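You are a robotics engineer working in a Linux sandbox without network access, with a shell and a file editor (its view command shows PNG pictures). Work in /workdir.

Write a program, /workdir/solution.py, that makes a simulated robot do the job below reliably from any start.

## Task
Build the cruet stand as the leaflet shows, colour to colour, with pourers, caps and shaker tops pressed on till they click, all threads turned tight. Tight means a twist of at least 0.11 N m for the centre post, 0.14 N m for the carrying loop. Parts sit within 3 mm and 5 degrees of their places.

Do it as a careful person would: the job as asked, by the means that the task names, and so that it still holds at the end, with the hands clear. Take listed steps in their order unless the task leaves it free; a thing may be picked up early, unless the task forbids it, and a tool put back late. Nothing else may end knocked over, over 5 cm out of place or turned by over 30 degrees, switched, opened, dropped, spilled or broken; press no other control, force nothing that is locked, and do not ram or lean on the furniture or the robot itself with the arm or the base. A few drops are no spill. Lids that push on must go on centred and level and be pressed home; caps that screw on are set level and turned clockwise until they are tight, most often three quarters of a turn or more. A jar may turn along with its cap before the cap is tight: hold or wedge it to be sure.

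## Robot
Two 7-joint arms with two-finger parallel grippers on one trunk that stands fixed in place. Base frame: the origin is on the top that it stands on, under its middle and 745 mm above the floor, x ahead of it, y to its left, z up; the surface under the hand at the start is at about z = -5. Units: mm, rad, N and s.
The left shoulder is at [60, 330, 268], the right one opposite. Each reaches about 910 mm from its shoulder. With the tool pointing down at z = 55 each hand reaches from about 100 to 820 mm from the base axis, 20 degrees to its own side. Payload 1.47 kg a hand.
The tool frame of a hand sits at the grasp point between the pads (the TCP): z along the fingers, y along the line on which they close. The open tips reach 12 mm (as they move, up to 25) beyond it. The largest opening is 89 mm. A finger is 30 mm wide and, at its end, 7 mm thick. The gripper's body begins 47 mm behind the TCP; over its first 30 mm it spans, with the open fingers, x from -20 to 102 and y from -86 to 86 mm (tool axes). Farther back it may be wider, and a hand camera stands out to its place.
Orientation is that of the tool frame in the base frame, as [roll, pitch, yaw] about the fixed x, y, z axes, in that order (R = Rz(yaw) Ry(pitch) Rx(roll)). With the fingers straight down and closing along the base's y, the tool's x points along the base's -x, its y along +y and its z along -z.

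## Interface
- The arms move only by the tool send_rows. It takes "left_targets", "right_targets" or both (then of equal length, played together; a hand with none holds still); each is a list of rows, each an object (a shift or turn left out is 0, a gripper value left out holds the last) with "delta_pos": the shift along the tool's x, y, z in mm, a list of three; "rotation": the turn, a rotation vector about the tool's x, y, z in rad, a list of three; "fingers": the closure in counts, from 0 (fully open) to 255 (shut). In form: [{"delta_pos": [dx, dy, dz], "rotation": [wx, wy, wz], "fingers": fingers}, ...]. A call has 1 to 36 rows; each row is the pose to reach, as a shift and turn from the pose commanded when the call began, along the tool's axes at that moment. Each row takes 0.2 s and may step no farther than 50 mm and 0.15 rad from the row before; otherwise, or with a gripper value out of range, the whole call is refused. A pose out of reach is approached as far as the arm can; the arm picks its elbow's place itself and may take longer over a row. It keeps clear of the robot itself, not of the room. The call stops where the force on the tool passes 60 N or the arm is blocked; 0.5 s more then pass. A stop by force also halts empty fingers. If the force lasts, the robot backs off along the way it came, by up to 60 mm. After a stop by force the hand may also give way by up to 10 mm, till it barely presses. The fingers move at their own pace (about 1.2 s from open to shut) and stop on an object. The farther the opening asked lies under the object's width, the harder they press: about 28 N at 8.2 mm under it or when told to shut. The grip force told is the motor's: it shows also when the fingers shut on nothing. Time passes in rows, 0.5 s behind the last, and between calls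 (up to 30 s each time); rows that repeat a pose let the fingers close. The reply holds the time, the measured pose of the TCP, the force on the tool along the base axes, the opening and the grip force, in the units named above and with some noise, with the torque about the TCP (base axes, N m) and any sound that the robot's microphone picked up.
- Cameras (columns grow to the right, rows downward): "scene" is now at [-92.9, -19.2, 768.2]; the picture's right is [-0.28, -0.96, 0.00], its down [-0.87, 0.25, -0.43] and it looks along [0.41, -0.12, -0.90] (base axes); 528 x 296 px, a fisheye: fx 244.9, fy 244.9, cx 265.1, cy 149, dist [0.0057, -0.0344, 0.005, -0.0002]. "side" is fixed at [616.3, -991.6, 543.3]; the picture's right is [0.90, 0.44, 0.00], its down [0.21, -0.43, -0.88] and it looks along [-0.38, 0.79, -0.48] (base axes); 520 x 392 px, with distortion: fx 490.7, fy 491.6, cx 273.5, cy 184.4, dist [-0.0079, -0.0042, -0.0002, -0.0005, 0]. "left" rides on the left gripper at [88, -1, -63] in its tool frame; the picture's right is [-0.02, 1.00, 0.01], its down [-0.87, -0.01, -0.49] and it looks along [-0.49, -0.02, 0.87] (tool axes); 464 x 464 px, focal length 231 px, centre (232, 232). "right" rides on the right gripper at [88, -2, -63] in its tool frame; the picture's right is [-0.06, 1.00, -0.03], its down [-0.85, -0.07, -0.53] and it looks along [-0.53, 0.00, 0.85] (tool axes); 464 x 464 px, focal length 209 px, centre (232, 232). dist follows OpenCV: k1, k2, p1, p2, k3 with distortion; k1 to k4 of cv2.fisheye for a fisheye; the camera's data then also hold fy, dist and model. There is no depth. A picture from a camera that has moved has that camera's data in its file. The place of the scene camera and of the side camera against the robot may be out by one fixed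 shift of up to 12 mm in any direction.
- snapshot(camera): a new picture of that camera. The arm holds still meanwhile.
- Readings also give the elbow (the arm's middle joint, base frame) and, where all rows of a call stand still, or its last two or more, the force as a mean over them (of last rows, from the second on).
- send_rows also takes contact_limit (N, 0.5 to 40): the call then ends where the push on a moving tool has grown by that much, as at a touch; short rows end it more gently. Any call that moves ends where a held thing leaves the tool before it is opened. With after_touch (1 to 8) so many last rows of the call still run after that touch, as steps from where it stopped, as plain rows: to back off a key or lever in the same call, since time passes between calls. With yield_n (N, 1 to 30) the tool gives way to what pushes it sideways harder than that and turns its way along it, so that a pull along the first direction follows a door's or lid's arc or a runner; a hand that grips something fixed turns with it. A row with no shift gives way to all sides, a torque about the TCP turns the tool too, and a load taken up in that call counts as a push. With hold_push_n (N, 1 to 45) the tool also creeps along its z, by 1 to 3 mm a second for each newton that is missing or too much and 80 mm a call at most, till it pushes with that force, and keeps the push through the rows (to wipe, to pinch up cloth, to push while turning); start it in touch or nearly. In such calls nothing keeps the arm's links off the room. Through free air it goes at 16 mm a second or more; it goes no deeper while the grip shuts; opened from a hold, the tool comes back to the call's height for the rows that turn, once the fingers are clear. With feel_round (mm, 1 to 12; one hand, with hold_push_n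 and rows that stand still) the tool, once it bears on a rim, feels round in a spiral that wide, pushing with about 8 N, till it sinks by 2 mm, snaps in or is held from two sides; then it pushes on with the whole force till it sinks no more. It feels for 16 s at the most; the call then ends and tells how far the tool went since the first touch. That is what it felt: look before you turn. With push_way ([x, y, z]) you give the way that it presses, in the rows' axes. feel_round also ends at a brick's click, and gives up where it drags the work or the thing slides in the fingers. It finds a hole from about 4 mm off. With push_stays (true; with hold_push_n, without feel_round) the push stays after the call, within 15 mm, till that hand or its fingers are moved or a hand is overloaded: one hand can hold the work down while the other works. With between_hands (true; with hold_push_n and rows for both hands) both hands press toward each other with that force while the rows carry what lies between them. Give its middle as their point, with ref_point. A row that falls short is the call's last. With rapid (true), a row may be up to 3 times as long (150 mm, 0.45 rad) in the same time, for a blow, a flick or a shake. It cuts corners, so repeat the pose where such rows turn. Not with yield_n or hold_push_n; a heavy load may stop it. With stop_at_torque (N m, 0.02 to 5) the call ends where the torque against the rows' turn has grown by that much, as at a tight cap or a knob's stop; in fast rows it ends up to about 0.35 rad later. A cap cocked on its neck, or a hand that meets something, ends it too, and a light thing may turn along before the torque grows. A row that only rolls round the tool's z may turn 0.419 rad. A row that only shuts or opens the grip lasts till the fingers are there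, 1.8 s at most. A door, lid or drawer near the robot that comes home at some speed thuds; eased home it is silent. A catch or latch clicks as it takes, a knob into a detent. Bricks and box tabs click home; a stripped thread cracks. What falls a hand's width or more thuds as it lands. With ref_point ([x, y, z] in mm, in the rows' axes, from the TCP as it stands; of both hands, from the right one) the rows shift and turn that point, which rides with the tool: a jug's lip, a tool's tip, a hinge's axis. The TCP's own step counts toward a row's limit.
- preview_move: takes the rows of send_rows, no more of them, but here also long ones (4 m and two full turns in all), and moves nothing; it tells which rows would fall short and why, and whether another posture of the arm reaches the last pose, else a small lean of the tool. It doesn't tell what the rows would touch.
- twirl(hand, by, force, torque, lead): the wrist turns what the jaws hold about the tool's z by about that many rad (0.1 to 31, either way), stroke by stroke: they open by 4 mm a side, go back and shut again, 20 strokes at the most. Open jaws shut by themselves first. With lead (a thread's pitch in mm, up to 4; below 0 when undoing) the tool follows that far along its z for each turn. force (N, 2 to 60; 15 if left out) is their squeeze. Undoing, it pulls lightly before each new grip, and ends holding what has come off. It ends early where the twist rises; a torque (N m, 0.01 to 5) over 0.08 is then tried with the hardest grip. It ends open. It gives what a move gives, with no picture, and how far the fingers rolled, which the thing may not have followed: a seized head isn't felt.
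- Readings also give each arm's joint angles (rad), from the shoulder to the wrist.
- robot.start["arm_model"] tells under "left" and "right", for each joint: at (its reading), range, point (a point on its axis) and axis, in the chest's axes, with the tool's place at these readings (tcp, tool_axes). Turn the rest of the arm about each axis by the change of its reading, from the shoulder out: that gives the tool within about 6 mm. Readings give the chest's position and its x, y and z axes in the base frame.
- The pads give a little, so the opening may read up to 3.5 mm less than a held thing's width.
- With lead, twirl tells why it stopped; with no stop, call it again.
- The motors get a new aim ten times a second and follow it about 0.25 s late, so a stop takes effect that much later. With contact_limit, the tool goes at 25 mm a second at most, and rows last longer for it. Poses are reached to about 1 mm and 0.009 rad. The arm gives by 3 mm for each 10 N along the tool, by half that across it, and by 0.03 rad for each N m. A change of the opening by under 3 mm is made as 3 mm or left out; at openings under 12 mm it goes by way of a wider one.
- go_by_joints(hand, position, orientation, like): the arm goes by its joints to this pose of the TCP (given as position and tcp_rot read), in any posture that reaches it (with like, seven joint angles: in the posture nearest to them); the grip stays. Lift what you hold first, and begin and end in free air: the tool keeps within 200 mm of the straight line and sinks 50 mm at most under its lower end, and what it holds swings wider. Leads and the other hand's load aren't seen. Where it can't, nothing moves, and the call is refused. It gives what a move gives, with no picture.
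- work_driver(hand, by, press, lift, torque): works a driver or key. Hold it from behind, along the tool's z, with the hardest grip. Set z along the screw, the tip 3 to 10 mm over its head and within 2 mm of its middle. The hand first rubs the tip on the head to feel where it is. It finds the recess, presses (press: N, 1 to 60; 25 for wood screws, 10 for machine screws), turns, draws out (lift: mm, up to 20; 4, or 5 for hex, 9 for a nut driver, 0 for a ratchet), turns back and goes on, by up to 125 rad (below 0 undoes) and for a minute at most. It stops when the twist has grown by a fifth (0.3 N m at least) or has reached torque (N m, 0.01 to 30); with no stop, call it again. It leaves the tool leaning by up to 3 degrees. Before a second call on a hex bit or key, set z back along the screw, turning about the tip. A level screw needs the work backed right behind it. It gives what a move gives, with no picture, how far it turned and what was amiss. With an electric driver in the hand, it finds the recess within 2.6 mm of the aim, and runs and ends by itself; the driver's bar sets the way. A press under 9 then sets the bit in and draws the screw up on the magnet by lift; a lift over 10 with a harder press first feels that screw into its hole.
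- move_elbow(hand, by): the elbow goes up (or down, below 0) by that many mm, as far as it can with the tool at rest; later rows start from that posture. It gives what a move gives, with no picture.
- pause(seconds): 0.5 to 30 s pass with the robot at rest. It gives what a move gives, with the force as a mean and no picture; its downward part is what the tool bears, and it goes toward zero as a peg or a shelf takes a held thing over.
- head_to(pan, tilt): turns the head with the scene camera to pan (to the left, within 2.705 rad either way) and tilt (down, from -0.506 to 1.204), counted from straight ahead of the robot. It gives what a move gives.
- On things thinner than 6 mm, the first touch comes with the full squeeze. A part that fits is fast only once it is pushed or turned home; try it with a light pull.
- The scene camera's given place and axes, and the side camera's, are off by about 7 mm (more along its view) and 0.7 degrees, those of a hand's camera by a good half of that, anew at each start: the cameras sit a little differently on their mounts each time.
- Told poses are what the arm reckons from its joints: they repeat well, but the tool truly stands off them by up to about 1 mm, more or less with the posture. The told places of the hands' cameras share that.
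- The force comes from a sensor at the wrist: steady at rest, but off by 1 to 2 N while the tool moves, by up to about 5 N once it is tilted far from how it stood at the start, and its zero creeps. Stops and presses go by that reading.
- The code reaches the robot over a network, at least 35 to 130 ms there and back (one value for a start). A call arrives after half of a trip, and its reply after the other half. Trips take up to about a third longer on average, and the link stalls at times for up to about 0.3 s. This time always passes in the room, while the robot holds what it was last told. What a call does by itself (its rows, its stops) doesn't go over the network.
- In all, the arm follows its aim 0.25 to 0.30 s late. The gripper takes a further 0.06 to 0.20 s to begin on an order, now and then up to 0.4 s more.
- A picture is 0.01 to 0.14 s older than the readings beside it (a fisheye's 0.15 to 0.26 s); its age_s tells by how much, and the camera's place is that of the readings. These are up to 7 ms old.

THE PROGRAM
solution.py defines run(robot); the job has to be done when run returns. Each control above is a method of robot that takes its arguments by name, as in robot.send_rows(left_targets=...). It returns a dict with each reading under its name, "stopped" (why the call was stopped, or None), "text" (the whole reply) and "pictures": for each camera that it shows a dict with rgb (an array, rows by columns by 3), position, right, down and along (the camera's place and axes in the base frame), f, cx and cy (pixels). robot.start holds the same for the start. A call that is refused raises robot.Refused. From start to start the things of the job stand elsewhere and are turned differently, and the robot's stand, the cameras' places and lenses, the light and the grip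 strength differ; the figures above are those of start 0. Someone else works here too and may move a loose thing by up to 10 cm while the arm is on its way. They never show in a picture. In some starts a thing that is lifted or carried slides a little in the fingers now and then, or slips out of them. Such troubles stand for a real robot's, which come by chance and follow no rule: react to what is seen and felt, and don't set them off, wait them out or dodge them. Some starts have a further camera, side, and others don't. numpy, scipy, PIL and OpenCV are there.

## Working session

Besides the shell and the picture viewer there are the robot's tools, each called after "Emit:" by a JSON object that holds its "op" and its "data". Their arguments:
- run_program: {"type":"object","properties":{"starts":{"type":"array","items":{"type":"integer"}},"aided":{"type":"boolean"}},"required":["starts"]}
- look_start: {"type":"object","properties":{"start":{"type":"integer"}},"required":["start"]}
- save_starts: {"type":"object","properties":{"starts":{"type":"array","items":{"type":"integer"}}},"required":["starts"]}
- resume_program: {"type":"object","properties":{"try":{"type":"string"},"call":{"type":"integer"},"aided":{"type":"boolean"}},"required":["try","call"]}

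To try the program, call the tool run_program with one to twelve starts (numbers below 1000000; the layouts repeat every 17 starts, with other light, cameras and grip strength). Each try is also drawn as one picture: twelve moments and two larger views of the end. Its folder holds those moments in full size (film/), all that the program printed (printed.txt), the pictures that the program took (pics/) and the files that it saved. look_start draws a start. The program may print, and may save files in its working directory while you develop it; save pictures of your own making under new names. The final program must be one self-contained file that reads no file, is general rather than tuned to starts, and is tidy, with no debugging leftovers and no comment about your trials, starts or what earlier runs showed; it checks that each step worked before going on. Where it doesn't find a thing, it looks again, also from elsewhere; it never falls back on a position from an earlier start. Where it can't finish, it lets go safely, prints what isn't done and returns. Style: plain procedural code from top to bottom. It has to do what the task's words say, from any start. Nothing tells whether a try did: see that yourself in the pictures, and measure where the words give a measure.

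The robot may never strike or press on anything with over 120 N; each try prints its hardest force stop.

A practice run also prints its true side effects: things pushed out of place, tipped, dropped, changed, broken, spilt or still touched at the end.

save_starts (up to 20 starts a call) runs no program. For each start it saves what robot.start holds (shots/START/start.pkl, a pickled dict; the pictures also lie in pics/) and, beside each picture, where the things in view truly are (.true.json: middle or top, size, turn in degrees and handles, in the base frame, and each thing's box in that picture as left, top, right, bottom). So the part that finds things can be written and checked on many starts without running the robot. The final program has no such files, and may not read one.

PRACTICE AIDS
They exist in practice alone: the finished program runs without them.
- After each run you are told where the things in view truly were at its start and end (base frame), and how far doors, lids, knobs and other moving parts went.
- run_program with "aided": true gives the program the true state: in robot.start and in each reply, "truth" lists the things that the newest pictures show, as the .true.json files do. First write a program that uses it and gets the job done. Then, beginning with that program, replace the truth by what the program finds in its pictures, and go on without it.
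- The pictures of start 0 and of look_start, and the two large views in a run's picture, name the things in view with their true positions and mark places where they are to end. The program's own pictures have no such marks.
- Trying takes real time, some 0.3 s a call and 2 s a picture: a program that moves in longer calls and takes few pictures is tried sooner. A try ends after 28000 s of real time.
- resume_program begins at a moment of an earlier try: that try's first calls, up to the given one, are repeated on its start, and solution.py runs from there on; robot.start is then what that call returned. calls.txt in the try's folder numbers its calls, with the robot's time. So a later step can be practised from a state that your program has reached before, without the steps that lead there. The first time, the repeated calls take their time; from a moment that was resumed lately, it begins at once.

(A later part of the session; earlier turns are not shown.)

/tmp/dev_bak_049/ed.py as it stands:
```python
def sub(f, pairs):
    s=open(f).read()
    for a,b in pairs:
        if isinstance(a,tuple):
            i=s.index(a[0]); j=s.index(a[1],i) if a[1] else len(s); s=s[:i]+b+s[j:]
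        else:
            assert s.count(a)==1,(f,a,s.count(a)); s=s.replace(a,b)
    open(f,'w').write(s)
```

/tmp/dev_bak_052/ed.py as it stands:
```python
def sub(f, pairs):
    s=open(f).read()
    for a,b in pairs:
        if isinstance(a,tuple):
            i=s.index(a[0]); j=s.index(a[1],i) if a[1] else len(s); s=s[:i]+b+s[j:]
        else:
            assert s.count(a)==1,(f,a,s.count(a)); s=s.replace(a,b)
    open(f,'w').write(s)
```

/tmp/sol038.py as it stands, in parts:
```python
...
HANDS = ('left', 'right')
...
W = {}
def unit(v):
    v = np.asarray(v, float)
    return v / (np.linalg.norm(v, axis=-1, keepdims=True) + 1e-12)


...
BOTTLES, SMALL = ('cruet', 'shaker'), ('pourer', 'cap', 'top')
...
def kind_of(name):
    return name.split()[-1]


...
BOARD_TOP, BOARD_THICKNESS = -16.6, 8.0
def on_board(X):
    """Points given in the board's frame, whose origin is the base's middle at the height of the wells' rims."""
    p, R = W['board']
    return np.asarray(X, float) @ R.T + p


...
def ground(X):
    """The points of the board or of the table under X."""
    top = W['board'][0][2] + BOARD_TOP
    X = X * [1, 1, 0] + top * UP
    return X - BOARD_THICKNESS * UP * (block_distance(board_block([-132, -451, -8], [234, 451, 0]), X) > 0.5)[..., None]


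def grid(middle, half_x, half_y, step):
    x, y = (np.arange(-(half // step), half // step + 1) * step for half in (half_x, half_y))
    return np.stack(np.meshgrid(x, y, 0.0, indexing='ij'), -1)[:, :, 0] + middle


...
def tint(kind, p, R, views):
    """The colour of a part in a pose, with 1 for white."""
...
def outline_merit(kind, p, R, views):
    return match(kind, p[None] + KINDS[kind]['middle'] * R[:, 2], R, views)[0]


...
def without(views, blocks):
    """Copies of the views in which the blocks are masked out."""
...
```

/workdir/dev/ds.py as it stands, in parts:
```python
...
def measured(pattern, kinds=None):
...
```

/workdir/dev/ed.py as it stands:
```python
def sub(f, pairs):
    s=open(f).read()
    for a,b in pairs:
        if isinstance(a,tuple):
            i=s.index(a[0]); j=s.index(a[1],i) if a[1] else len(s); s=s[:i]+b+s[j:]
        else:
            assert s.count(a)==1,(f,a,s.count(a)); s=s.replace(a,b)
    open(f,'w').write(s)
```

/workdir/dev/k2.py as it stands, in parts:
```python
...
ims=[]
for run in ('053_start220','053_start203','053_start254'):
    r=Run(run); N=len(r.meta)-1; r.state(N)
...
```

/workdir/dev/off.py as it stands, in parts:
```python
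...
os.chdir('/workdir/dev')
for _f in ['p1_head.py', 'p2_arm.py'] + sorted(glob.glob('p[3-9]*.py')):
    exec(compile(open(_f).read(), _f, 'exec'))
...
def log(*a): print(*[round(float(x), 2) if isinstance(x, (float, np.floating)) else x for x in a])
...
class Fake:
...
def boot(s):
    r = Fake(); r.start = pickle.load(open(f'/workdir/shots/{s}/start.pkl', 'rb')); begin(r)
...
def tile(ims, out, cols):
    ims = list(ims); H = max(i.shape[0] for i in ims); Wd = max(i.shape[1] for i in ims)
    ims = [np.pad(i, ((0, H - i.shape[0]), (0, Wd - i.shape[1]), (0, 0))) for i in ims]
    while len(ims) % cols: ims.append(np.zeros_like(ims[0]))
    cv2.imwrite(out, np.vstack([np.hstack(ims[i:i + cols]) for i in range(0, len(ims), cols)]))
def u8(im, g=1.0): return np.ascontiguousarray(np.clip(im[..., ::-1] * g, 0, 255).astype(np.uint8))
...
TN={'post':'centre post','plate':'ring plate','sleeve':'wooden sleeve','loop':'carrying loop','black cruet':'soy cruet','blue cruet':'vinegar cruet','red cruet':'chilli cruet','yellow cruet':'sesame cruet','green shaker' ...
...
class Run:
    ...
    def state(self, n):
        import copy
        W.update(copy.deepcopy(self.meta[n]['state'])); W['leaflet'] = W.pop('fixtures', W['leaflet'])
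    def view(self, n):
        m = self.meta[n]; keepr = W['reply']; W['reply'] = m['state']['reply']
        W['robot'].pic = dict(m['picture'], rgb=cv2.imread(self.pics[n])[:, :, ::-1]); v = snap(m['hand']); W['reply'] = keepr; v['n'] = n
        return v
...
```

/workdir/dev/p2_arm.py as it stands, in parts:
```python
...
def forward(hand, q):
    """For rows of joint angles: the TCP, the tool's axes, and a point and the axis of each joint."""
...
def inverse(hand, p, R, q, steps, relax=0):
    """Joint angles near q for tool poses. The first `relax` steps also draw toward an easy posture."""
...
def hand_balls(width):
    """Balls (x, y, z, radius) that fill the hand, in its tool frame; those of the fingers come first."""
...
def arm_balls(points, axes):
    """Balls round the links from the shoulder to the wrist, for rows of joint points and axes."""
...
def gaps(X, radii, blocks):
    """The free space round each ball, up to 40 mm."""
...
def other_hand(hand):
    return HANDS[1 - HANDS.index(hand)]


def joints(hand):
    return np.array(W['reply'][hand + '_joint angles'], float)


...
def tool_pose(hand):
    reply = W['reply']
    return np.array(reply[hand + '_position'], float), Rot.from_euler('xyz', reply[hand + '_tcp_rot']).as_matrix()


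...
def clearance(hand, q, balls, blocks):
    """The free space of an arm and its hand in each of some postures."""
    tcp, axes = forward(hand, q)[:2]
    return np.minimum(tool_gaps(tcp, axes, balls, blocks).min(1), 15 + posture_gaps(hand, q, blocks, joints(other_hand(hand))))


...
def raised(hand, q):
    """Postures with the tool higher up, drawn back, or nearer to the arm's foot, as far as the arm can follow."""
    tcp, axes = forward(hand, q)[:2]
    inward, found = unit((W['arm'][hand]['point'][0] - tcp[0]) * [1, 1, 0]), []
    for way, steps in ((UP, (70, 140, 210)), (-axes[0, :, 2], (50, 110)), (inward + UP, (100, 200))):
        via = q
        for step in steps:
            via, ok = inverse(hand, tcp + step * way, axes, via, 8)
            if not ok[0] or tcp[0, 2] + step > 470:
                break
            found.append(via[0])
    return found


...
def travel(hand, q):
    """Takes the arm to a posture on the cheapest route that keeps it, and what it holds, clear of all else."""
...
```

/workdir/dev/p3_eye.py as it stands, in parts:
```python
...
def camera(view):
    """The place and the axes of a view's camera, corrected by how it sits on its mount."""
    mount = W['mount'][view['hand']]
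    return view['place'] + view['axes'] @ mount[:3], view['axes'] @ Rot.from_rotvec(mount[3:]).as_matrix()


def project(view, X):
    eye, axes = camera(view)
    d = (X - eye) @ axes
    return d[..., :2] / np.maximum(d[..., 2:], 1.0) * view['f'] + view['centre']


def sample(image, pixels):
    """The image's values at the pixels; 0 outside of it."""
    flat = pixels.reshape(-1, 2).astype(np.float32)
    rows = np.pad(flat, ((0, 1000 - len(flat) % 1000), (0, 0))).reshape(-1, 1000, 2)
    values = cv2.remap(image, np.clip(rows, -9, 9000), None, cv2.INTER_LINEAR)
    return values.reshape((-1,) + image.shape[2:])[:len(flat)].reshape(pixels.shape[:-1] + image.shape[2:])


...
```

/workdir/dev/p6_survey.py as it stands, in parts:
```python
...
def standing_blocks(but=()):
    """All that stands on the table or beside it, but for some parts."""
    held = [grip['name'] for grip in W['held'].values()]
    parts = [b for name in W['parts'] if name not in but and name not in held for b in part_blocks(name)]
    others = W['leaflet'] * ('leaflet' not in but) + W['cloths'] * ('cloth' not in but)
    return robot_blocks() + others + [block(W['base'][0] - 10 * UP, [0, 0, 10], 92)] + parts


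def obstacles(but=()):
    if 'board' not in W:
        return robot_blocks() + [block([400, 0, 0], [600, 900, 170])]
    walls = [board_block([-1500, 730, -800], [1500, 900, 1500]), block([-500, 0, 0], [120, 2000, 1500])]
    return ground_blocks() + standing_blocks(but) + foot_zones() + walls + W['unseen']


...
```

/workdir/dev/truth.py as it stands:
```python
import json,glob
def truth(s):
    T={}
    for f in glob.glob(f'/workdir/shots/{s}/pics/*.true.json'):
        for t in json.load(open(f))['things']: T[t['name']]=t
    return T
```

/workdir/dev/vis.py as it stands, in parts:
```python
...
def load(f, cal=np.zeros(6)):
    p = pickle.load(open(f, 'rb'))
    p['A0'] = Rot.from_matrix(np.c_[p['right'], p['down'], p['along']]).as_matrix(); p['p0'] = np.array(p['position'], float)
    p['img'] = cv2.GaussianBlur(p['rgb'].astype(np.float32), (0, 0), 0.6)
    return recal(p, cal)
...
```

View /tmp/m.png

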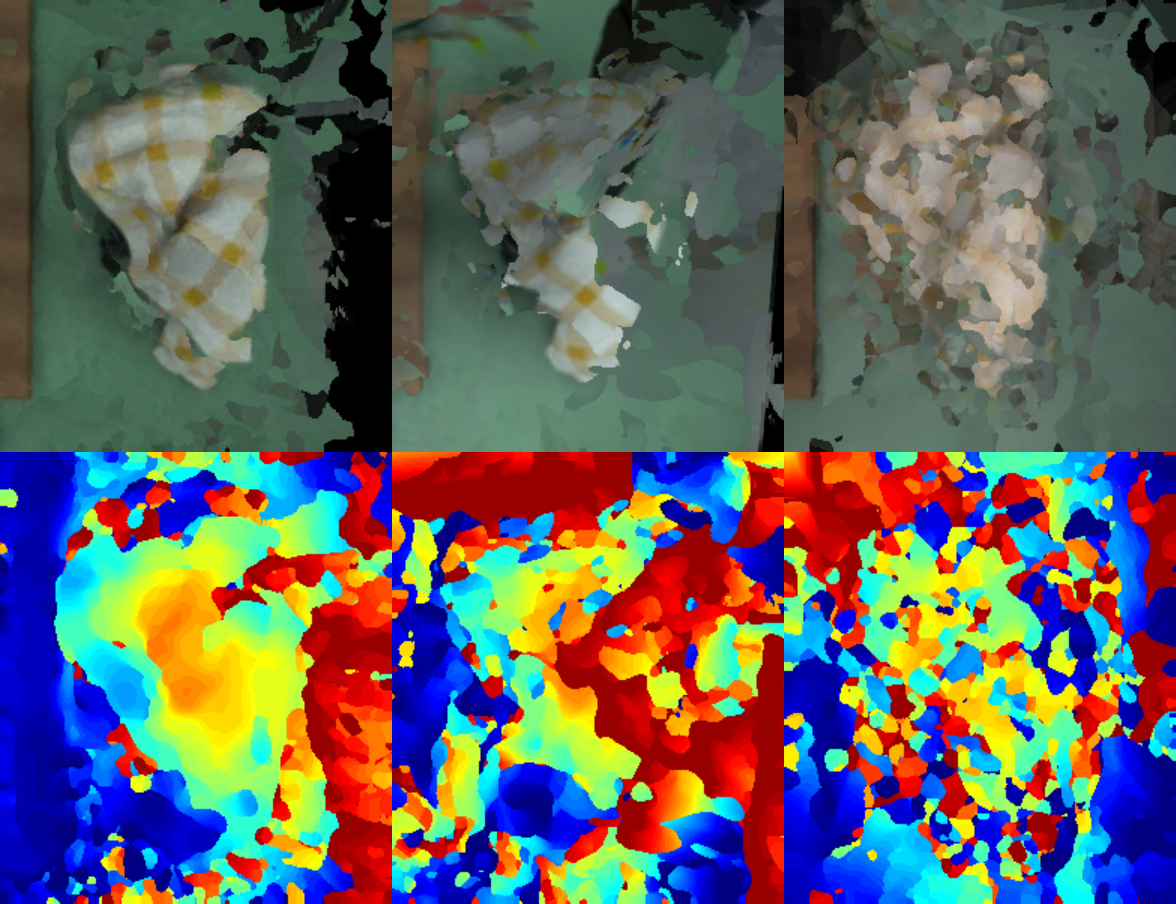

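```bash
cd /workdir/dev && cat > k3.py <<'EOF'
exec(open('off.py').read())
ims=[]
for run,ns in (('053_start237',(29,30,31,51,52,53)),('053_start237',(35,36,37,38,39,15)),('053_start220',(29,30,34,35,44,45))):
    r=Run(run)
    for n in ns:
        r.state(n); v=r.view(n); im=u8(v['rgb'],1.5)
        px=project(v,np.array([187,-680,10.]));cv2.circle(im,tuple(px.astype(int)),40,(0,0,255),1)
        im=cv2.resize(np.ascontiguousarray(im[::-1,::-1]),(310,310),interpolation=cv2.INTER_AREA); cv2.putText(im,str(n),(5,20),0,0.7,(0,0,255),2); ims.append(im)
tile(ims,'/tmp/m.png',6)
EOF
python k3.py; cd ../runs; for d in $(ls -d 0[2-4]*_start* | awk -F'start' '{n=$2+0; if (n%17==16) print $0}'); do echo "## $d"; grep "pale\|black pourer" $d/log.txt | grep -v "grip black pourer.*\[.*\]$" | cut -c1-150 | head -24; done
```

```text
## 021_start33
[65.3 56] pale [ -86.  -622.    -6.6] [  26.  -558.    -6.6]
[65.3 129] found black pourer 0.2 [  -5.43 -269.77   11.76] [ 0.95 -0.32  0.  ] [np.float64(0.2), np.float64(0.15)]
[176.8 256] measured black pourer 0.13 0.07 0.23 [   8.84 -280.86   11.21] [0.92 0.29 0.25] [13.95 -1.87  3.17] [45, 46]
[193.3 267] again black pourer [   8.76 -274.65   -0.41] 0.26 [ 119.56 -272.18   11.89]
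[201.0 275] measured black pourer 0.09 0.06 0.2 [  93.03 -271.13   -2.74] [-0.23 -0.06  0.97] [-15.13   2.64  -0.05] [50, 51]
[201.0 275] again black pourer [   8.76 -274.65   -0.41] 0.16 [ 110.08 -359.1    11.89]
[213.6 285] again black pourer [  85.79 -183.42    7.58] 0.25 [ 119.98 -280.56   11.89]
[220.1 290] measured black pourer 0.12 0.16 0.23 [ 115.56 -272.     11.14] [-0.99  0.12 -0.06] [-6.1   3.17 -1.66] [55, 56]
[220.1 290] again black pourer [  85.79 -183.42    7.58] 0.16 [  97.79 -270.42   -0.41]
[229.5 297] again black pourer [  63.73 -402.31    7.58] 0.14 [   6.73 -387.31   11.89]
[229.5 297] again black pourer [  63.73 -402.31    7.58] 0.11 [ 177.73 -438.31    7.59]
[237.8 305] again black pourer [ 304.68 -205.47    7.59] 0.23 [ 127.68 -280.47   -0.41]
[243.2 309] measured black pourer 0.13 0.12 0.19 [ 127.74 -257.26   11.72] [ 0.05 -1.   -0.07] [ 0.87  8.27 -3.89] [63, 64]
[243.2 309] again black pourer [ 304.68 -205.47    7.59] 0.15 [469.68 -28.47   7.59]
[251.7 316] again black pourer [ 282.63 -424.36    7.6 ] 0.13 [ 400.78 -578.33   19.89]
[251.7 316] again black pourer [ 282.63 -424.36    7.6 ] 0.13 [ 144.63 -523.36    7.59]
[265.1 327] again black pourer [107.84  35.48   7.57] 0.16 [224.84  20.48   7.59]
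[265.1 327] again black pourer [107.84  35.48   7.57] 0.13 [224.84  83.48   7.59]
[276.0 335] again black pourer [  41.68 -621.2     7.59] 0.15 [ 207.87 -674.06   11.89]
[276.0 335] again black pourer [  41.68 -621.2     7.59] 0.14 [ 164.68 -507.2     7.59]
[288.2 345] again black pourer [326.74  13.42   7.59] 0.18 [224.74  28.42   7.59]
[288.2 345] again black pourer [326.74  13.42   7.59] 0.11 [230.74  85.42   7.59]
[299.2 355] again black pourer [ 260.57 -643.26    7.61] 0.16 [ 190.89 -693.8    11.89]
[299.2 355] again black pourer [ 260.57 -643.26    7.61] 0.13 [ 246.73 -710.22   11.89]
## 026_start16
## 027_start50
[62.6 57] pale [ -86.  -614.    -6.6] [  34.  -566.    -6.6]
[62.6 133] found black pourer 0.22 [61.07 26.65 -0.85] [0. 0. 1.] [0.2, 0.18, 0.15]
[62.6 168] found black pourer 0.22 [61.07 26.65 -0.85] [0. 0. 1.] [0.2, 0.18, 0.15]
[820.5 999] == black pourer 0
[820.5 999] grip black pourer None None
[828.8 1006] measured black pourer 0.0 0.2 0.0 [68.05 28.22  1.07] [-0.88  0.46  0.04] [ -6.29   8.54 -12.42] [90, 91]
## 028_start50
[60.5 57] pale [ -86.  -622.    -6.6] [  34.  -558.    -6.6]
[60.5 183] found black pourer 0.23 [66.96 15.58 -0.64] [0. 0. 1.] [0.19, 0.19, 0.17]
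[60.5 245] found black pourer 0.23 [66.96 15.58 -0.64] [0. 0. 1.] [0.19, 0.19, 0.17]
[794.4 1188] == black pourer 0
[794.4 1189] grip black pourer None None
[803.5 1196] measured black pourer 0.0 0.1 0.0 [ 61.44 -10.5    7.33] [-0.28  0.96  0.06] [ -9.71 -11.71  -6.1 ] [87, 88]
[811.4 1203] again black pourer 0.4 0.21 [60.96 32.98 -0.42]
[811.4 1203] again black pourer 0.4 0.17 [66.96  3.58 -0.42]
[811.4 1203] again black pourer 0.4 0.15 [63.53 23.37 11.88]
[827.7 1217] again black pourer 1.0 0.51 [ 203.88 -679.     11.88]
[833.8 1235] measured black pourer 0.0 0.23 0.0 [ 204.   -677.56   12.64] [-0.89 -0.44 -0.08] [ 0.61  0.45 -0.41] [97, 98, 99]
[833.8 1235] again black pourer 1.0 0.25 [ 172.02 -684.68   11.88]
[842.8 1257] measured black pourer 0.0 0.03 0.0 [ 170.98 -696.11   -0.13] [0.06 0.06 1.  ] [1.06 4.48 2.94] [100, 101, 102]
[842.8 1257] again black pourer 1.0 0.2 [ 179.78 -696.63   -0.42]
[863.8 1276] again black pourer 0.0 0.38 [ 204.39 -678.51   11.88]
[874.9 1298] measured black pourer 0.0 0.46 0.0 [ 203.67 -678.24   11.36] [-0.91 -0.41 -0.01] [-0.48 -0.3  -0.7 ] [111, 112, 113]
[886.8 1325] still there black pourer 0.39
[899.4 1354] in hand black pourer 8.0 0.48
[915.9 1371] INSPECT black pourer 0.53 [-1.14  1.05 -0.37] 0.02 [116, 117]
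## 030_start67
[63.8 72] pale [ -94.  -622.    -6.6] [  10.  -558.    -6.6]
[63.8 231] found black pourer 0.41 [ 190.31 -648.66   11.33] [-0.93 -0.38  0.  ] [0.27, 0.26, 0.22]
[829.1 1187] == black pourer 0
[840.0 1214] measured black pourer 0.0 0.5 0.0 [ 189.94 -649.1    10.39] [-0.93 -0.37  0.01] [-0.4  -0.39 -0.86] [100, 101, 102]
[847.3 1221] grip black pourer ('right', -45, 0.0, 0.6, 2.9, 3.9)
[847.3 1221] still there black pourer 0.57
[852.4 1227] in hand black pourer -2.5 0.43
[861.2 1239] in hand black pourer -0.5 0.47
[877.9 1261] INSPECT black pourer 0.56 [ 1.09  0.28 -0.76] 0.1 [106, 107]
## 049_start152
[59.5 57] pale [ -86.  -614.    -6.6] [  10.  -558.    -6.6]
[59.5 188] found black pourer 0.32 [ 180.78 -673.69    2.94] [ 0.21 -0.82  0.53] [0.25, 0.25, 0.25]
[59.5 274] found black pourer 0.32 [ 180.78 -673.69    2.94] [ 0.21 -0.82  0.53] [0.25, 0.25, 0.25]
[868.8 1150] == black pourer 0
[880.2 1174] measured black pourer 0.0 0.03 0.0 [ 183.3  -691.5     2.02] [-0.79  0.29  0.55] [-12.39  -1.18  -0.71] [115, 116, 117]
[890.0 1187] again black pourer 0.4 0.24 [ 178.72 -681.26   18.15]
[898.9 1207] measured black pourer 0.0 0.1 0.0 [ 193.13 -665.13   14.57] [-0.88 -0.46 -0.06] [ 0.77 -4.09  2.58] [121, 122, 123]
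[898.9 1207] again black pourer 0.4 0.22 [ 147.78 -692.31    3.08]
[910.3 1219] measured black pourer 0.0 0.16 0.0 [ 177.04 -688.72    5.98] [-0.68  0.52  0.51] [15.88 -0.9   2.57] [124, 125, 126]
[910.3 1219] again black pourer 0.4 0.22 [ 179.09 -671.     -2.05]
[924.1 1230] again black pourer 1.0 0.38 [ 191.1  -663.92   10.25]
[930.5 1245] measured black pourer 0.0 0.38 0.0 [ 191.89 -663.1    10.28] [-0.94 -0.35 -0.  ] [ 1.17 -0.35 -0.03] [132, 133, 134]
[939.8 1253] grip black pourer ('right', -45, 0.0, 1.7, 4.1, 5.0)
[939.8 1253] still there black pourer 0.53
[944.7 1265] in hand black pourer -0.5 0.41
[953.3 1275] in hand black pourer 3.5 0.44
[973.5 1302] INSPECT black pourer 0.43 [ 0.68 -0.69  0.05] 0.08 [139, 140]
```

View /tmp/m.png

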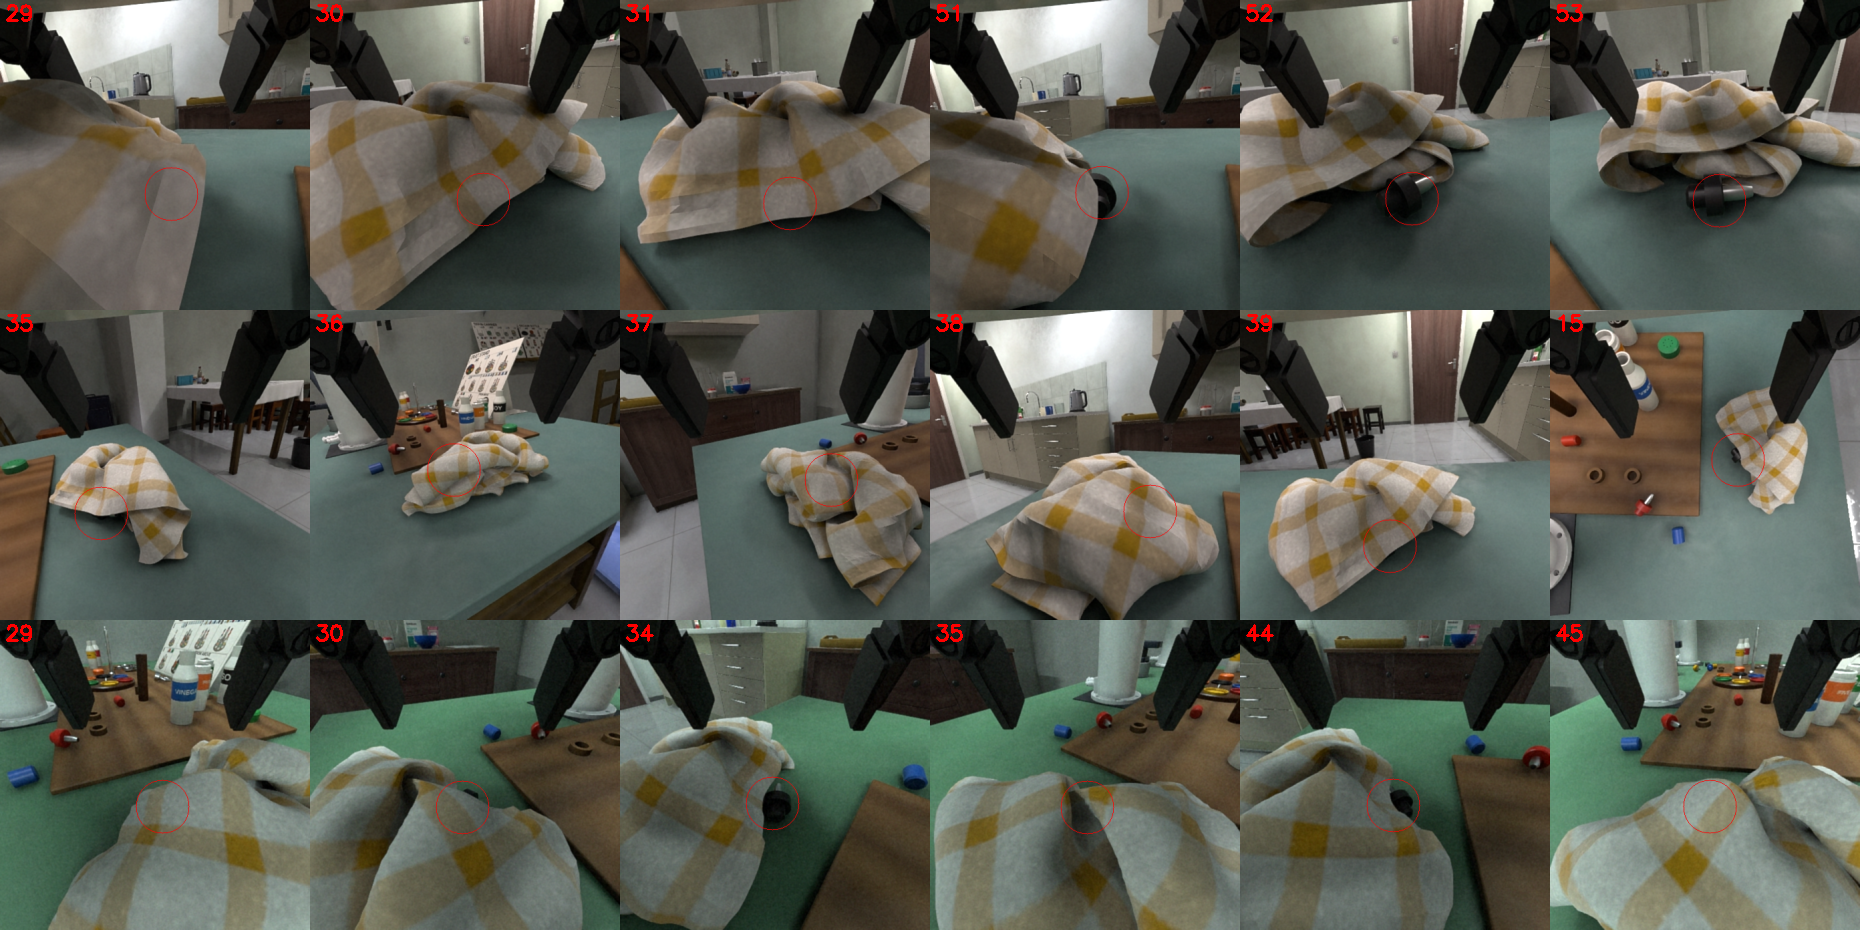

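```bash
cd /workdir && cd dev && cat > sv.py <<'EOF'
exec(open('off.py').read())
def surveys(first=28, last=999):
    for d in sorted(glob.glob('/workdir/runs/*_start*')):
        b=os.path.basename(d)
        if not first<=int(b[:3])<=last or not os.path.exists(d+'/views.pkl'): continue
        if 'base ' not in open(d+'/log.txt').read(20000): continue
        yield b
def survey_of(run):
    r=Run(run); n=next((i for i in range(1,len(r.meta)) if r.meta[i]['state']['leaflet']),None)
    if n is None: return r,None,None
    r.state(n); return r,n,r.views(range(1,n))
EOF
cat > k4.py <<'EOF'
exec(open('sv.py').read())
out={}
for run in surveys():
    r,n,views=survey_of(run)
    if n is None: continue
    W['parts']={};W['cloths']=[]
    places=on_board(grid([50,-30,BOARD_TOP+17],330,680,4))
    on_table=ground(places)[...,2]<W['board'][0][2]+BOARD_TOP-1
    rows=[]
    for v in without(views,standing_blocks()):
        px=project(v,places); clear=sample(v['clear'],px); rgb=sample(v['rgb'],px)
        rows.append((np.uint8(rgb.clip(0,255)),clear>0.99,camera(v)[0]))
    pickle.dump((places,on_table,rows),open(f'/tmp/cl_{run}.pkl','wb')); print(run,n,end='; ',flush=True)
EOF
time python k4.py
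```

```text
Traceback (most recent call last):
  File "/workdir/dev/k4.py", line 4, in <module>
    r,n,views=survey_of(run)
              ~~~~~~~~~^^^^^
  File "<string>", line 9, in survey_of
  File "<string>", line 9, in <genexpr>
KeyError: 'leaflet'

real	0m0.550s
user	0m0.667s
sys	0m0.034s
```

```bash
cd /workdir/dev && sed -i "s/if r.meta\[i\]\['state'\]\['leaflet'\])/if r.meta[i]['state'].get('leaflet',r.meta[i]['state'].get('fixtures')))/" sv.py && time python k4.py
```

```text
028_start48 21; 028_start49 21; 028_start50 21; 028_start51 21; 028_start52 21; 028_start53 21; 028_start54 21; 028_start55 21; 028_start56 21; 028_start61 21; 028_start62 21; 028_start64 21; 030_start57 21; 030_start59 21; 030_start60 21; 030_start63 21; 030_start65 21; 030_start67 21; 030_start69 21; 030_start70 21; 030_start72 21; 030_start75 21; 030_start78 21; 030_start81 21; 031_start100 21; 031_start102 21; 031_start103 21; 031_start105 21; 031_start107 21; 031_start113 21; 031_start114 21; 031_start117 21; 031_start119 21; 031_start122 21; 031_start124 21; 031_start130 21; 034_start117 1; 035_start117 1; 036_start117 1; 038_start117 21; 038_start122 21; 038_start140 21; 038_start141 21; 038_start142 21; 038_start143 21; 038_start144 21; 038_start145 21; 038_start146 21; 038_start147 21; 038_start148 21; 038_start149 21; 044_start140 1; 045_start140 1; 046_start140 1; 047_start140 1; 048_start140 1; 049_start146 21; 049_start150 21; 049_start151 21; 049_start152 21; 049_start153 21; 049_start154 21; 049_start155 21; 049_start156 21; 049_start157 21; 049_start158 21; 049_start159 21; 049_start160 21; 051_start158 1; 053_start203 21; 053_start208 21; 053_start220 21; 053_start225 10; 053_start237 21; 053_start254 21; 
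real	1m27.353s
user	1m20.029s
sys	0m1.320s
```

```bash
cd /workdir/dev && cat > k5.py <<'EOF'
exec(open('sv.py').read())
ims=[]
def hull(places,on_table,rows):
    total,weight=0,0.3
    for rgb,clear,eye in rows:
        rgb=np.float32(rgb); worth=clear*on_table*np.minimum(400**2/((places-eye)**2).sum(-1),2)
        if (worth>0.5).sum()<300: continue
        red,green,_=np.moveaxis(rgb/np.median(rgb[worth>0.5],0),-1,0)
        total,weight=total+worth*((red>1.1)&(red>1.1*green)),weight+worth
    return total/weight
for f in sorted(glob.glob('/tmp/cl_*.pkl')):
    places,on_table,rows=pickle.load(open(f,'rb'))
    if not rows: os.remove(f); continue
    m=hull(places,on_table,rows)
    im=cv2.applyColorMap(np.uint8(255*m[::-1,::-1]),cv2.COLORMAP_JET); im=cv2.resize(im,None,fx=0.7,fy=0.7); cv2.putText(im,f.split('start')[1][:-4],(90,60),0,0.5,(255,255,255),1); ims.append(im)
tile(ims,'/tmp/m.png',8)
EOF
time python k5.py
```

```text
real	0m3.372s
user	0m3.347s
sys	0m0.183s
```

View /tmp/m.png

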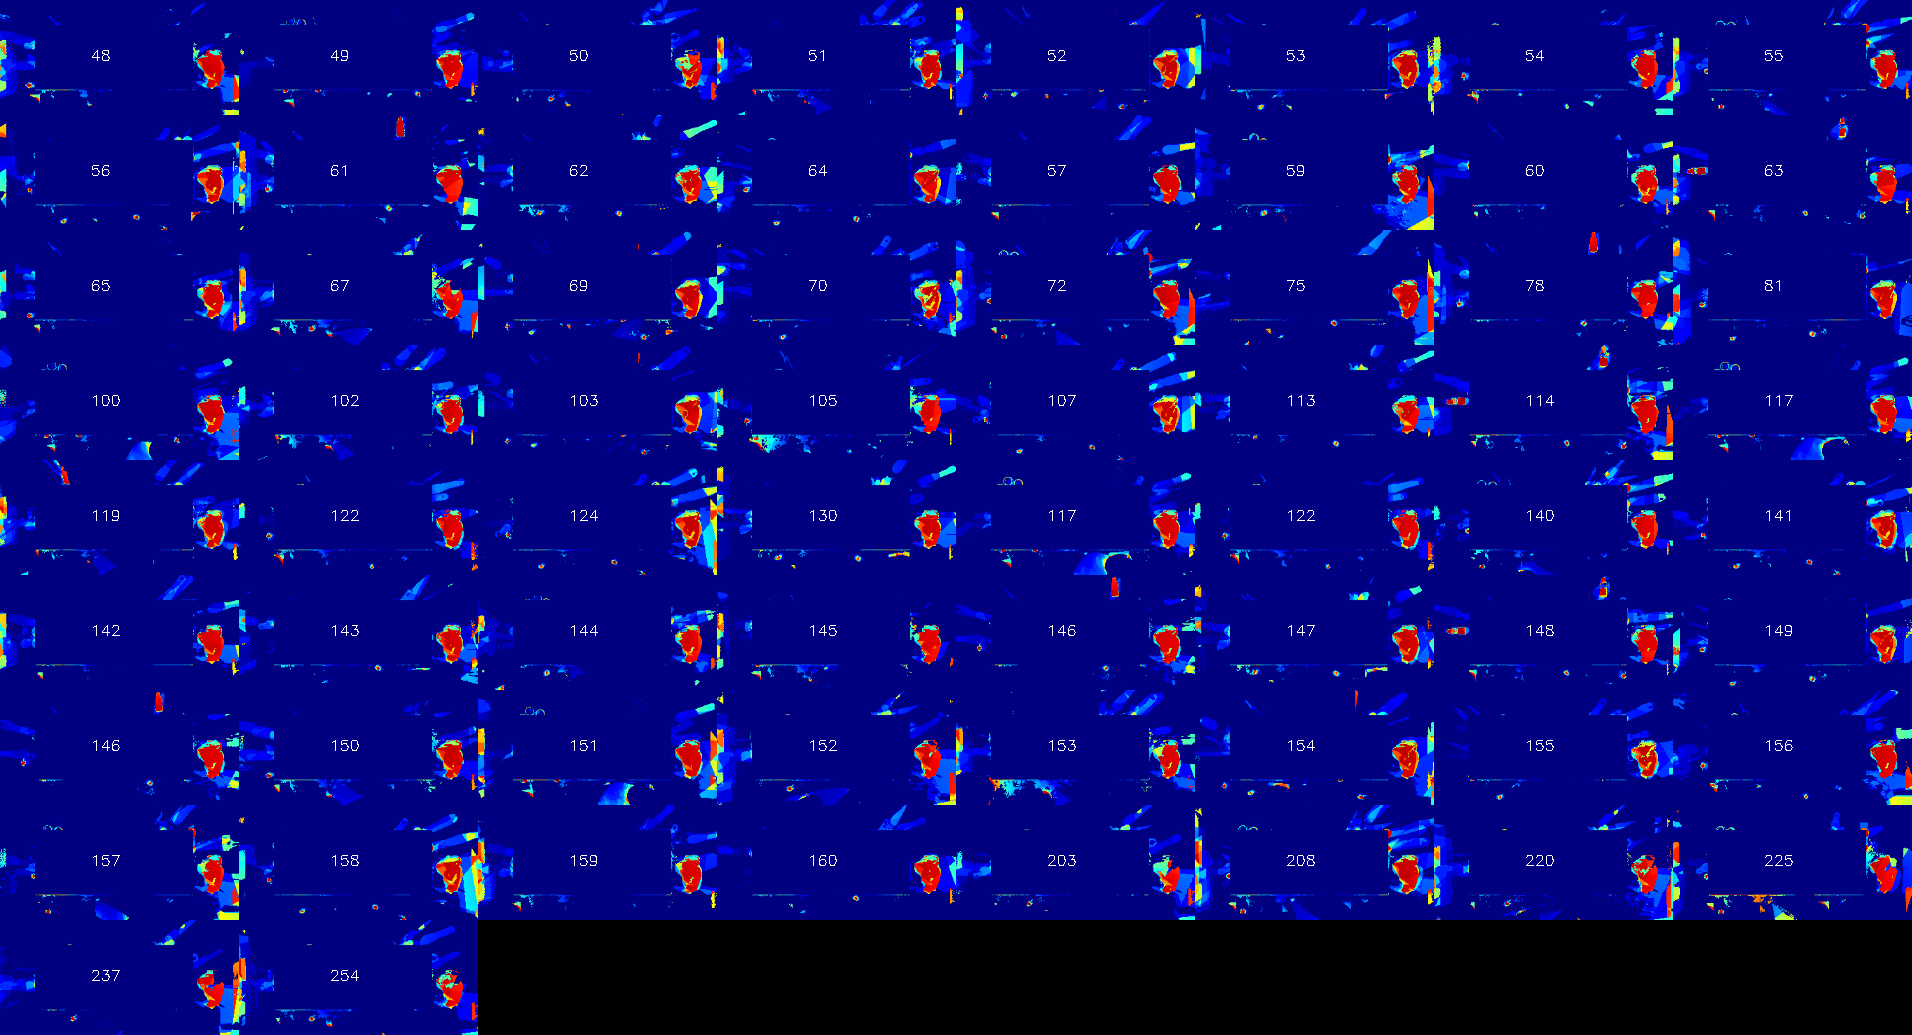

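```bash
cd /workdir/dev && cat > k6.py <<'EOF'
exec(open('off.py').read())
def log(*a): pass
def go(self, hand, position, like, orientation):
    rep=dict(W['reply']); rep[hand+'_joint angles']=like; rep[hand+'_position']=position; rep[hand+'_tcp_rot']=orientation; rep['stopped']=None; rep['text']=''
    return rep
Fake.go_by_joints=go; Fake.Refused=KeyError
for f in sorted(glob.glob('/workdir/shots/*/start.pkl'),key=lambda f:int(f.split('/')[-2])):
    s=int(f.split('/')[-2]); boot(s); res=[]
    for hand,inward in zip(HANDS,(-1.5,1.5)):
        q0=joints(hand); c=clearance(hand,q0[None],hand_balls(89),obstacles())[0]
        q=np.r_[W['park'][hand][:6],inward]
        ok=1 if travel(hand,q) else 2 if travel(other_hand(hand),np.r_[W['park'][other_hand(hand)][:6],0]) and travel(hand,q) else 0
        res.append((ok,int(c)))
        if not ok:
            way=np.linspace(q0,q,30); print(clearance(hand,way,hand_balls(89),obstacles()).round())
            tcp,axes,*piv=forward(hand,way); links,radii=arm_balls(*piv); print(gaps(links[:,2:],radii[2:],obstacles())[:10].round()); print(tcp[:12].round())
    if s>200 or any(r[0]!=1 for r in res): print(s,res, np.array(W['robot'].start['left_joint angles']), np.array(W['robot'].start['right_joint angles']))
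EOF
python k6.py; cat ds.py
```

```text
[-17. -31. -44. -53. -57. -57. -51. -44. -36. -27. -17.  -6.   5.  17.  30.  40.  40.  40.  40.  40.  40.  40.  40.  40.  40.  40.  40.  40.  40.  40.]
[[-32. -18.  35.  40.  40.  40.  40.  40.  40.]
 [-46. -19.  16.  40.  40.  40.  40.  40.  40.]
 [-59. -14.  -2.  40.  40.  27.  40.  40.  40.]
 [-68.  -6. -16.  40.  40.  16.  40.  40.  40.]
 [-72.   4. -24.  40.  40.   7.  40.  40.  40.]
 [-72.  14. -26.  40.  40.   0.  40.  40.  40.]
 [-66.  25. -21.  40.  40.  -3.  40.  40.  40.]
 [-59.  38. -10.  40.  40.  -4.  40.  40.  40.]
 [-51.  40.   1.  40.  40.  -2.  40.  40.  40.]
 [-42.  40.  14.  40.  40.   2.  40.  40.  40.]]
[[357. 293. 347.]
 [350. 286. 358.]
 [343. 280. 368.]
 [335. 274. 378.]
 [328. 270. 388.]
 [320. 267. 397.]
 [313. 265. 406.]
 [306. 265. 414.]
 [300. 265. 422.]
 [294. 266. 429.]
 [289. 267. 435.]
 [284. 270. 441.]]
225 [(0, -17), (1, 40)] [-1.66 -1.38  0.69  2.12  0.84  2.15  2.19] [ 0.61 -0.18  0.08  2.02  0.02  1.29 -2.46]
300 [(1, 40), (1, 40)] [-1.41 -0.2   1.14  1.93  0.19  1.3   2.81] [ 0.52  0.15  0.19  1.61 -0.03  1.38 -2.43]
301 [(1, 40), (1, 40)] [-1.15 -0.37  0.89  2.08  0.3   1.32  2.77] [ 0.41  0.07  0.23  1.89 -0.02  1.18 -2.5 ]
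302 [(1, 40), (1, 40)] [-1.5  -0.26 -0.04  1.97 -0.01  1.43  1.6 ] [ 0.76  0.05  0.07  1.83 -0.    1.27 -2.3 ]
303 [(1, 40), (1, 40)] [-0.85 -0.51  0.6   2.2   0.29  1.39  2.78] [ 0.64 -0.11  0.09  2.01  0.01  1.24 -2.42]
304 [(1, 40), (1, 40)] [ 0.81 -0.18 -0.34  2.17 -0.07  1.14 -2.63] [ 1.07 -0.55 -0.43  2.23 -0.22  1.42 -2.41]
305 [(1, 40), (1, 40)] [ 0.66 -0.4  -0.41  2.27 -0.16  1.24 -2.81] [ 0.61 -0.2   0.07  1.98  0.01  1.36 -2.47]
306 [(1, 40), (1, 40)] [ 0.73 -0.58 -0.4   2.25 -0.21  1.43 -2.72] [ 0.71 -0.23 -0.04  2.11 -0.01  1.26 -2.47]
307 [(1, 40), (1, 40)] [-1.07 -0.36  0.55  2.08  0.19  1.38  2.55] [ 0.61  0.03  0.22  1.74 -0.01  1.37 -2.31]
308 [(1, 40), (1, 40)] [-0.97 -0.56  0.31  2.19  0.17  1.49  2.42] [ 0.75  0.34  0.07  1.56 -0.03  1.25 -2.32]
309 [(1, 40), (1, 40)] [ 0.77 -0.41 -0.17  2.2  -0.07  1.35 -2.52] [ 1.16 -0.26 -0.66  2.15 -0.17  1.2  -2.56]
310 [(1, 40), (1, 40)] [ 0.78 -0.59 -0.44  2.29 -0.24  1.4  -2.69] [ 0.67 -0.22  0.    2.02 -0.01  1.33 -2.47]
311 [(1, 40), (1, 40)] [-0.93 -0.63  0.46  2.29  0.27  1.44  2.56] [ 0.32  0.38  0.38  1.48 -0.14  1.31 -2.43]
312 [(1, 40), (1, 40)] [ 0.58 -0.15  0.12  2.02  0.02  1.27 -2.44] [-1.23 -0.31  0.85  2.1   0.25  1.26  2.66]
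313 [(1, 40), (1, 40)] [-1.04 -0.36  0.53  2.17  0.19  1.29  2.56] [ 0.45  0.13  0.24  1.77 -0.03  1.25 -2.44]
314 [(1, 40), (1, 40)] [ 0.23  0.38  0.46  1.47 -0.17  1.33 -2.44] [-1.35 -0.26  0.    1.95  0.    1.45  1.79]
315 [(1, 40), (1, 40)] [ 0.82 -0.21 -0.36  2.18 -0.08  1.16 -2.63] [ 1.07 -0.57 -0.42  2.2  -0.22  1.47 -2.41]
316 [(1, 40), (1, 40)] [ 0.77 -0.39 -0.16  2.08 -0.06  1.45 -2.52] [ 1.15 -0.38 -0.65  2.13 -0.23  1.32 -2.55]
317 [(1, 40), (1, 40)] [-0.69 -0.53  0.36  2.24  0.18  1.41  2.74] [ 0.12  0.32  0.54  1.61 -0.17  1.26 -2.45]
318 [(1, 40), (1, 40)] [ 0.54 -0.54 -0.26  2.29 -0.14  1.38 -2.8 ] [ 0.62 -0.14  0.09  2.    0.01  1.28 -2.44]
from off import *
import re
def measured(pattern, kinds=None):
    for d in sorted(glob.glob('/workdir/runs/%s_*'%pattern)):
        r=Run(d)
        for l in open(d+'/log.txt'):
            m=re.search(r'measured ([a-z ]+) ([\d.-]+) ([\d.-]+) ([\d.-]+) \[(.*?)\] \[(.*?)\] \[(.*?)\] \[(.*?)\]',l)
            if m and (kinds is None or kind_of(m[1]) in kinds):
                name=m[1]; p=np.array(m[5].split(),float); a=unit(np.array(m[6].split(),float)); ns=eval(m[8]+',')
                T={t['name']:t for n in ns for t in (r.meta[n]['truth'] or [])}
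                t=T.get(TN.get(name,name.replace(' cap',' spout cap').replace(' top',' shaker top')))
                r.state(ns[-1]); R=turn(UP,bearing(a))@turn([0,1,0],np.arccos(a[2]))
                yield r,name,p,R,r.views(ns),t,float(m[3])
```

```bash
cd /workdir/dev && cat > /tmp/e1.py <<'EOF'
from ed import sub
sub('p2_arm.py',[('''    """Postures with the tool higher up, drawn back, or nearer to the arm's foot, as far as the arm can follow."""
    tcp, axes = forward(hand, q)[:2]
    inward, found = unit((W['arm'][hand]['point'][0] - tcp[0]) * [1, 1, 0]), []
''','''    """Postures with the elbow up, and with the tool higher up, drawn back, or nearer to the arm's foot as far as the arm can follow."""
    tcp, axes = forward(hand, q)[:2]
    inward = unit((W['arm'][hand]['point'][0] - tcp[0]) * [1, 1, 0])
    found = [np.r_[q[0], -0.6, q[2:]]] if q[1] < -0.9 else []
''')])
EOF
PYTHONPATH=. python /tmp/e1.py; cat > k7.py <<'EOF'
exec(open('k6.py').read().split('for f in')[0])
rng=np.random.default_rng(0); n=bad=0
for f in sorted(glob.glob('/workdir/shots/*/start.pkl'),key=lambda f:-int(f.split('/')[-2]))[:22]:
  s=int(f.split('/')[-2])
  for k in range(12):
    boot(s); hand=HANDS[k%2]; p,R=tool_pose(hand); q=joints(hand)[None]
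    if k>1:
        sg=rng.choice([-1,1])
        for _ in range(rng.integers(3,25)):
            q2,ok=inverse(hand,p,R,q+[0.12*sg,0,-0.12*sg,0,0,0,0],8)
            if not ok[0]: break
            q=q2
    W['reply']=dict(W['reply']); W['reply'][hand+'_joint angles']=q[0]
    c=clearance(hand,q,hand_balls(89),obstacles())[0]
    if c<-50: continue
    g=np.r_[W['park'][hand][:6],1.5*(-1 if hand=='left' else 1)]
    ok=travel(hand,g) or travel(other_hand(hand),np.r_[W['park'][other_hand(hand)][:6],0]) and travel(hand,g)
    n+=1;bad+=not ok
    if not ok or s==225: print(s,hand,ok,c.round(),q[0],[t for t in W['trail'][hand]][:2])
print(n,bad)
EOF
time python k7.py
```

```text
225 left True -17.0 [-1.66 -1.38  0.69  2.12  0.84  2.15  2.19] [array([-1.66, -0.6 ,  0.69,  2.12,  0.84,  2.15,  2.19]), array([-1.66, -1.38,  0.69,  2.12,  0.84,  2.15,  2.19])]
225 right True 40.0 [ 0.61 -0.18  0.08  2.02  0.02  1.29 -2.46] [array([ 0.61, -0.18,  0.08,  2.02,  0.02,  1.29, -2.46])]
225 left True -49.0 [-1.42 -1.19  0.73  2.15  0.73  1.95  2.37] [array([-0.  , -0.56, -0.  ,  1.91, -0.  ,  1.8 ,  0.43]), array([-1.42, -1.19,  0.73,  2.15,  0.73,  1.95,  2.37])]
225 right True 40.0 [ 2.04 -0.49 -1.1   2.   -0.44  1.39 -2.07] [array([ 2.04, -0.49, -1.1 ,  2.  , -0.44,  1.39, -2.07])]
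225 left True 9.0 [-1.06 -0.93  0.69  2.2   0.54  1.72  2.63] [array([-1.06, -0.93,  0.69,  2.2 ,  0.54,  1.72,  2.63])]
225 right True 40.0 [ 0.12 -0.21  0.52  2.02  0.11  1.3  -2.54] [array([ 0.12, -0.21,  0.52,  2.02,  0.11,  1.3 , -2.54])]
225 left True 40.0 [-0.47 -0.67  0.4   2.23  0.24  1.54  2.99] [array([-0.47, -0.67,  0.4 ,  2.23,  0.24,  1.54,  2.99])]
225 right True 30.0 [-0.72 -0.57  1.13  2.    0.52  1.43 -2.88] [array([-0.72, -0.57,  1.13,  2.  ,  0.52,  1.43, -2.88])]
225 left True -1.0 [-1.72 -1.43  0.67  2.11  0.87  2.21  2.14] [array([-1.72, -0.6 ,  0.67,  2.11,  0.87,  2.21,  2.14]), array([-1.8 , -1.15,  0.59,  1.72,  0.78,  2.33,  2.2 ])]
225 right True 40.0 [ 2.17 -0.63 -1.15  1.99 -0.57  1.46 -1.96] [array([ 2.17, -0.63, -1.15,  1.99, -0.57,  1.46, -1.96])]
225 left True 40.0 [-0.47 -0.67  0.4   2.23  0.24  1.54  2.99] [array([-0.47, -0.67,  0.4 ,  2.23,  0.24,  1.54,  2.99])]
225 right True 40.0 [ 2.07 -0.52 -1.12  2.   -0.47  1.41 -2.04] [array([ 2.07, -0.52, -1.12,  2.  , -0.47,  1.41, -2.04])]
264 0
real	0m20.518s
user	0m19.789s
sys	0m0.304s
```

```bash
cd /workdir/dev && cat > k8.py <<'EOF'
from ds import *
rows=[]
for pat in ('030','031','038','049','053'):
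  for r,name,p,R,views,t,score in measured(pat,BOTTLES):
    kind=kind_of(name); other=BOTTLES[1-BOTTLES.index(kind)]
    T={x['name']:x for v in views for x in (r.meta[v['n']]['truth'] or [])}
    near=[k for k,x in T.items() if ('cruet' in k or 'shaker' in k) and np.linalg.norm((np.array(x.get('centre',x.get('middle')))-p-45*R[:,2])[:2])<20]
    if not near: continue
    rgb=tint(kind,p,R,views); h,s,v=cv2.cvtColor(np.float32([[rgb]]),cv2.COLOR_RGB2HSV)[0,0]
    rows.append((r.s,name,near[0],R[2,2],score,outline_merit(kind,p,R,views),outline_merit(other,p,R,views),h,s,v))
pickle.dump(rows,open('/tmp/k8.pkl','wb'))
for name in TN:
    a=np.array([x[3:] for x in rows if x[1]==name and x[2]==TN[name]])
    if len(a):
        a[:,4]=(a[:,4]+60)%360-60
        print(name,len(a),'score',np.percentile(a[:,1],[0,5,50]),'own-other',np.percentile(a[:,2]-a[:,3],[0,5,50]),'hue',np.percentile(a[:,4],[0,50,100]),'sat',np.percentile(a[:,5],[0,100]),'val',np.percentile(a[:,6],[0,100]))
for x in rows:
    if x[2]!=TN[x[1]] or x[5]-x[6]<0.08: print(x[:3],np.array(x[3:]))
EOF
time python k8.py
```

```text
black cruet 50 score [0.16 0.45 0.52] own-other [-0.01  0.11  0.18] hue [ 15.22  31.44 246.65] sat [0.06 0.56] val [0.15 0.5 ]
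blue cruet 55 score [0.18 0.48 0.55] own-other [0.03 0.1  0.17] hue [ 37.49 222.55 230.35] sat [0.25 0.76] val [0.67 1.32]
red cruet 72 score [0.27 0.47 0.52] own-other [0.09 0.13 0.16] hue [-2.55  5.41 15.34] sat [0.41 0.97] val [0.7  0.91]
yellow cruet 54 score [0.46 0.5  0.55] own-other [0.08 0.13 0.16] hue [40.23 44.98 49.23] sat [0.71 0.97] val [0.82 1.15]
green shaker 58 score [0.43 0.49 0.56] own-other [0.07 0.09 0.14] hue [102.11 118.27 137.32] sat [0.27 0.53] val [0.58 0.72]
orange shaker 57 score [0.42 0.5  0.57] own-other [0.04 0.09 0.13] hue [17.46 26.53 32.23] sat [0.55 0.94] val [0.88 1.08]
(114, 'blue cruet', 'vinegar cruet') [ 0.    0.18  0.44  0.41 37.49  0.25  1.32]
(119, 'green shaker', 'pepper shaker') [  1.     0.56   0.56   0.48 116.19   0.43   0.65]
(146, 'orange shaker', 'spice shaker') [ 1.    0.42  0.42  0.38 28.19  0.87  0.97]
(146, 'black cruet', 'soy cruet') [-0.19  0.16  0.18  0.19 31.9   0.17  0.5 ]
(146, 'yellow cruet', 'sesame cruet') [ 0.    0.64  0.64  0.56 45.15  0.84  0.84]
(208, 'orange shaker', 'sesame cruet') [ 1.    0.41  0.47  0.59 42.2   0.86  0.94]
(208, 'yellow cruet', 'spice shaker') [ 1.    0.21  0.44  0.56 20.05  0.69  1.01]
(208, 'yellow cruet', 'pepper shaker') [  1.     0.39   0.44   0.54 117.38   0.44   0.63]
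(225, 'yellow cruet', 'pepper shaker') [  1.     0.16   0.41   0.52 138.87   0.44   0.65]
real	0m47.373s
user	0m43.255s
sys	0m1.073s
```

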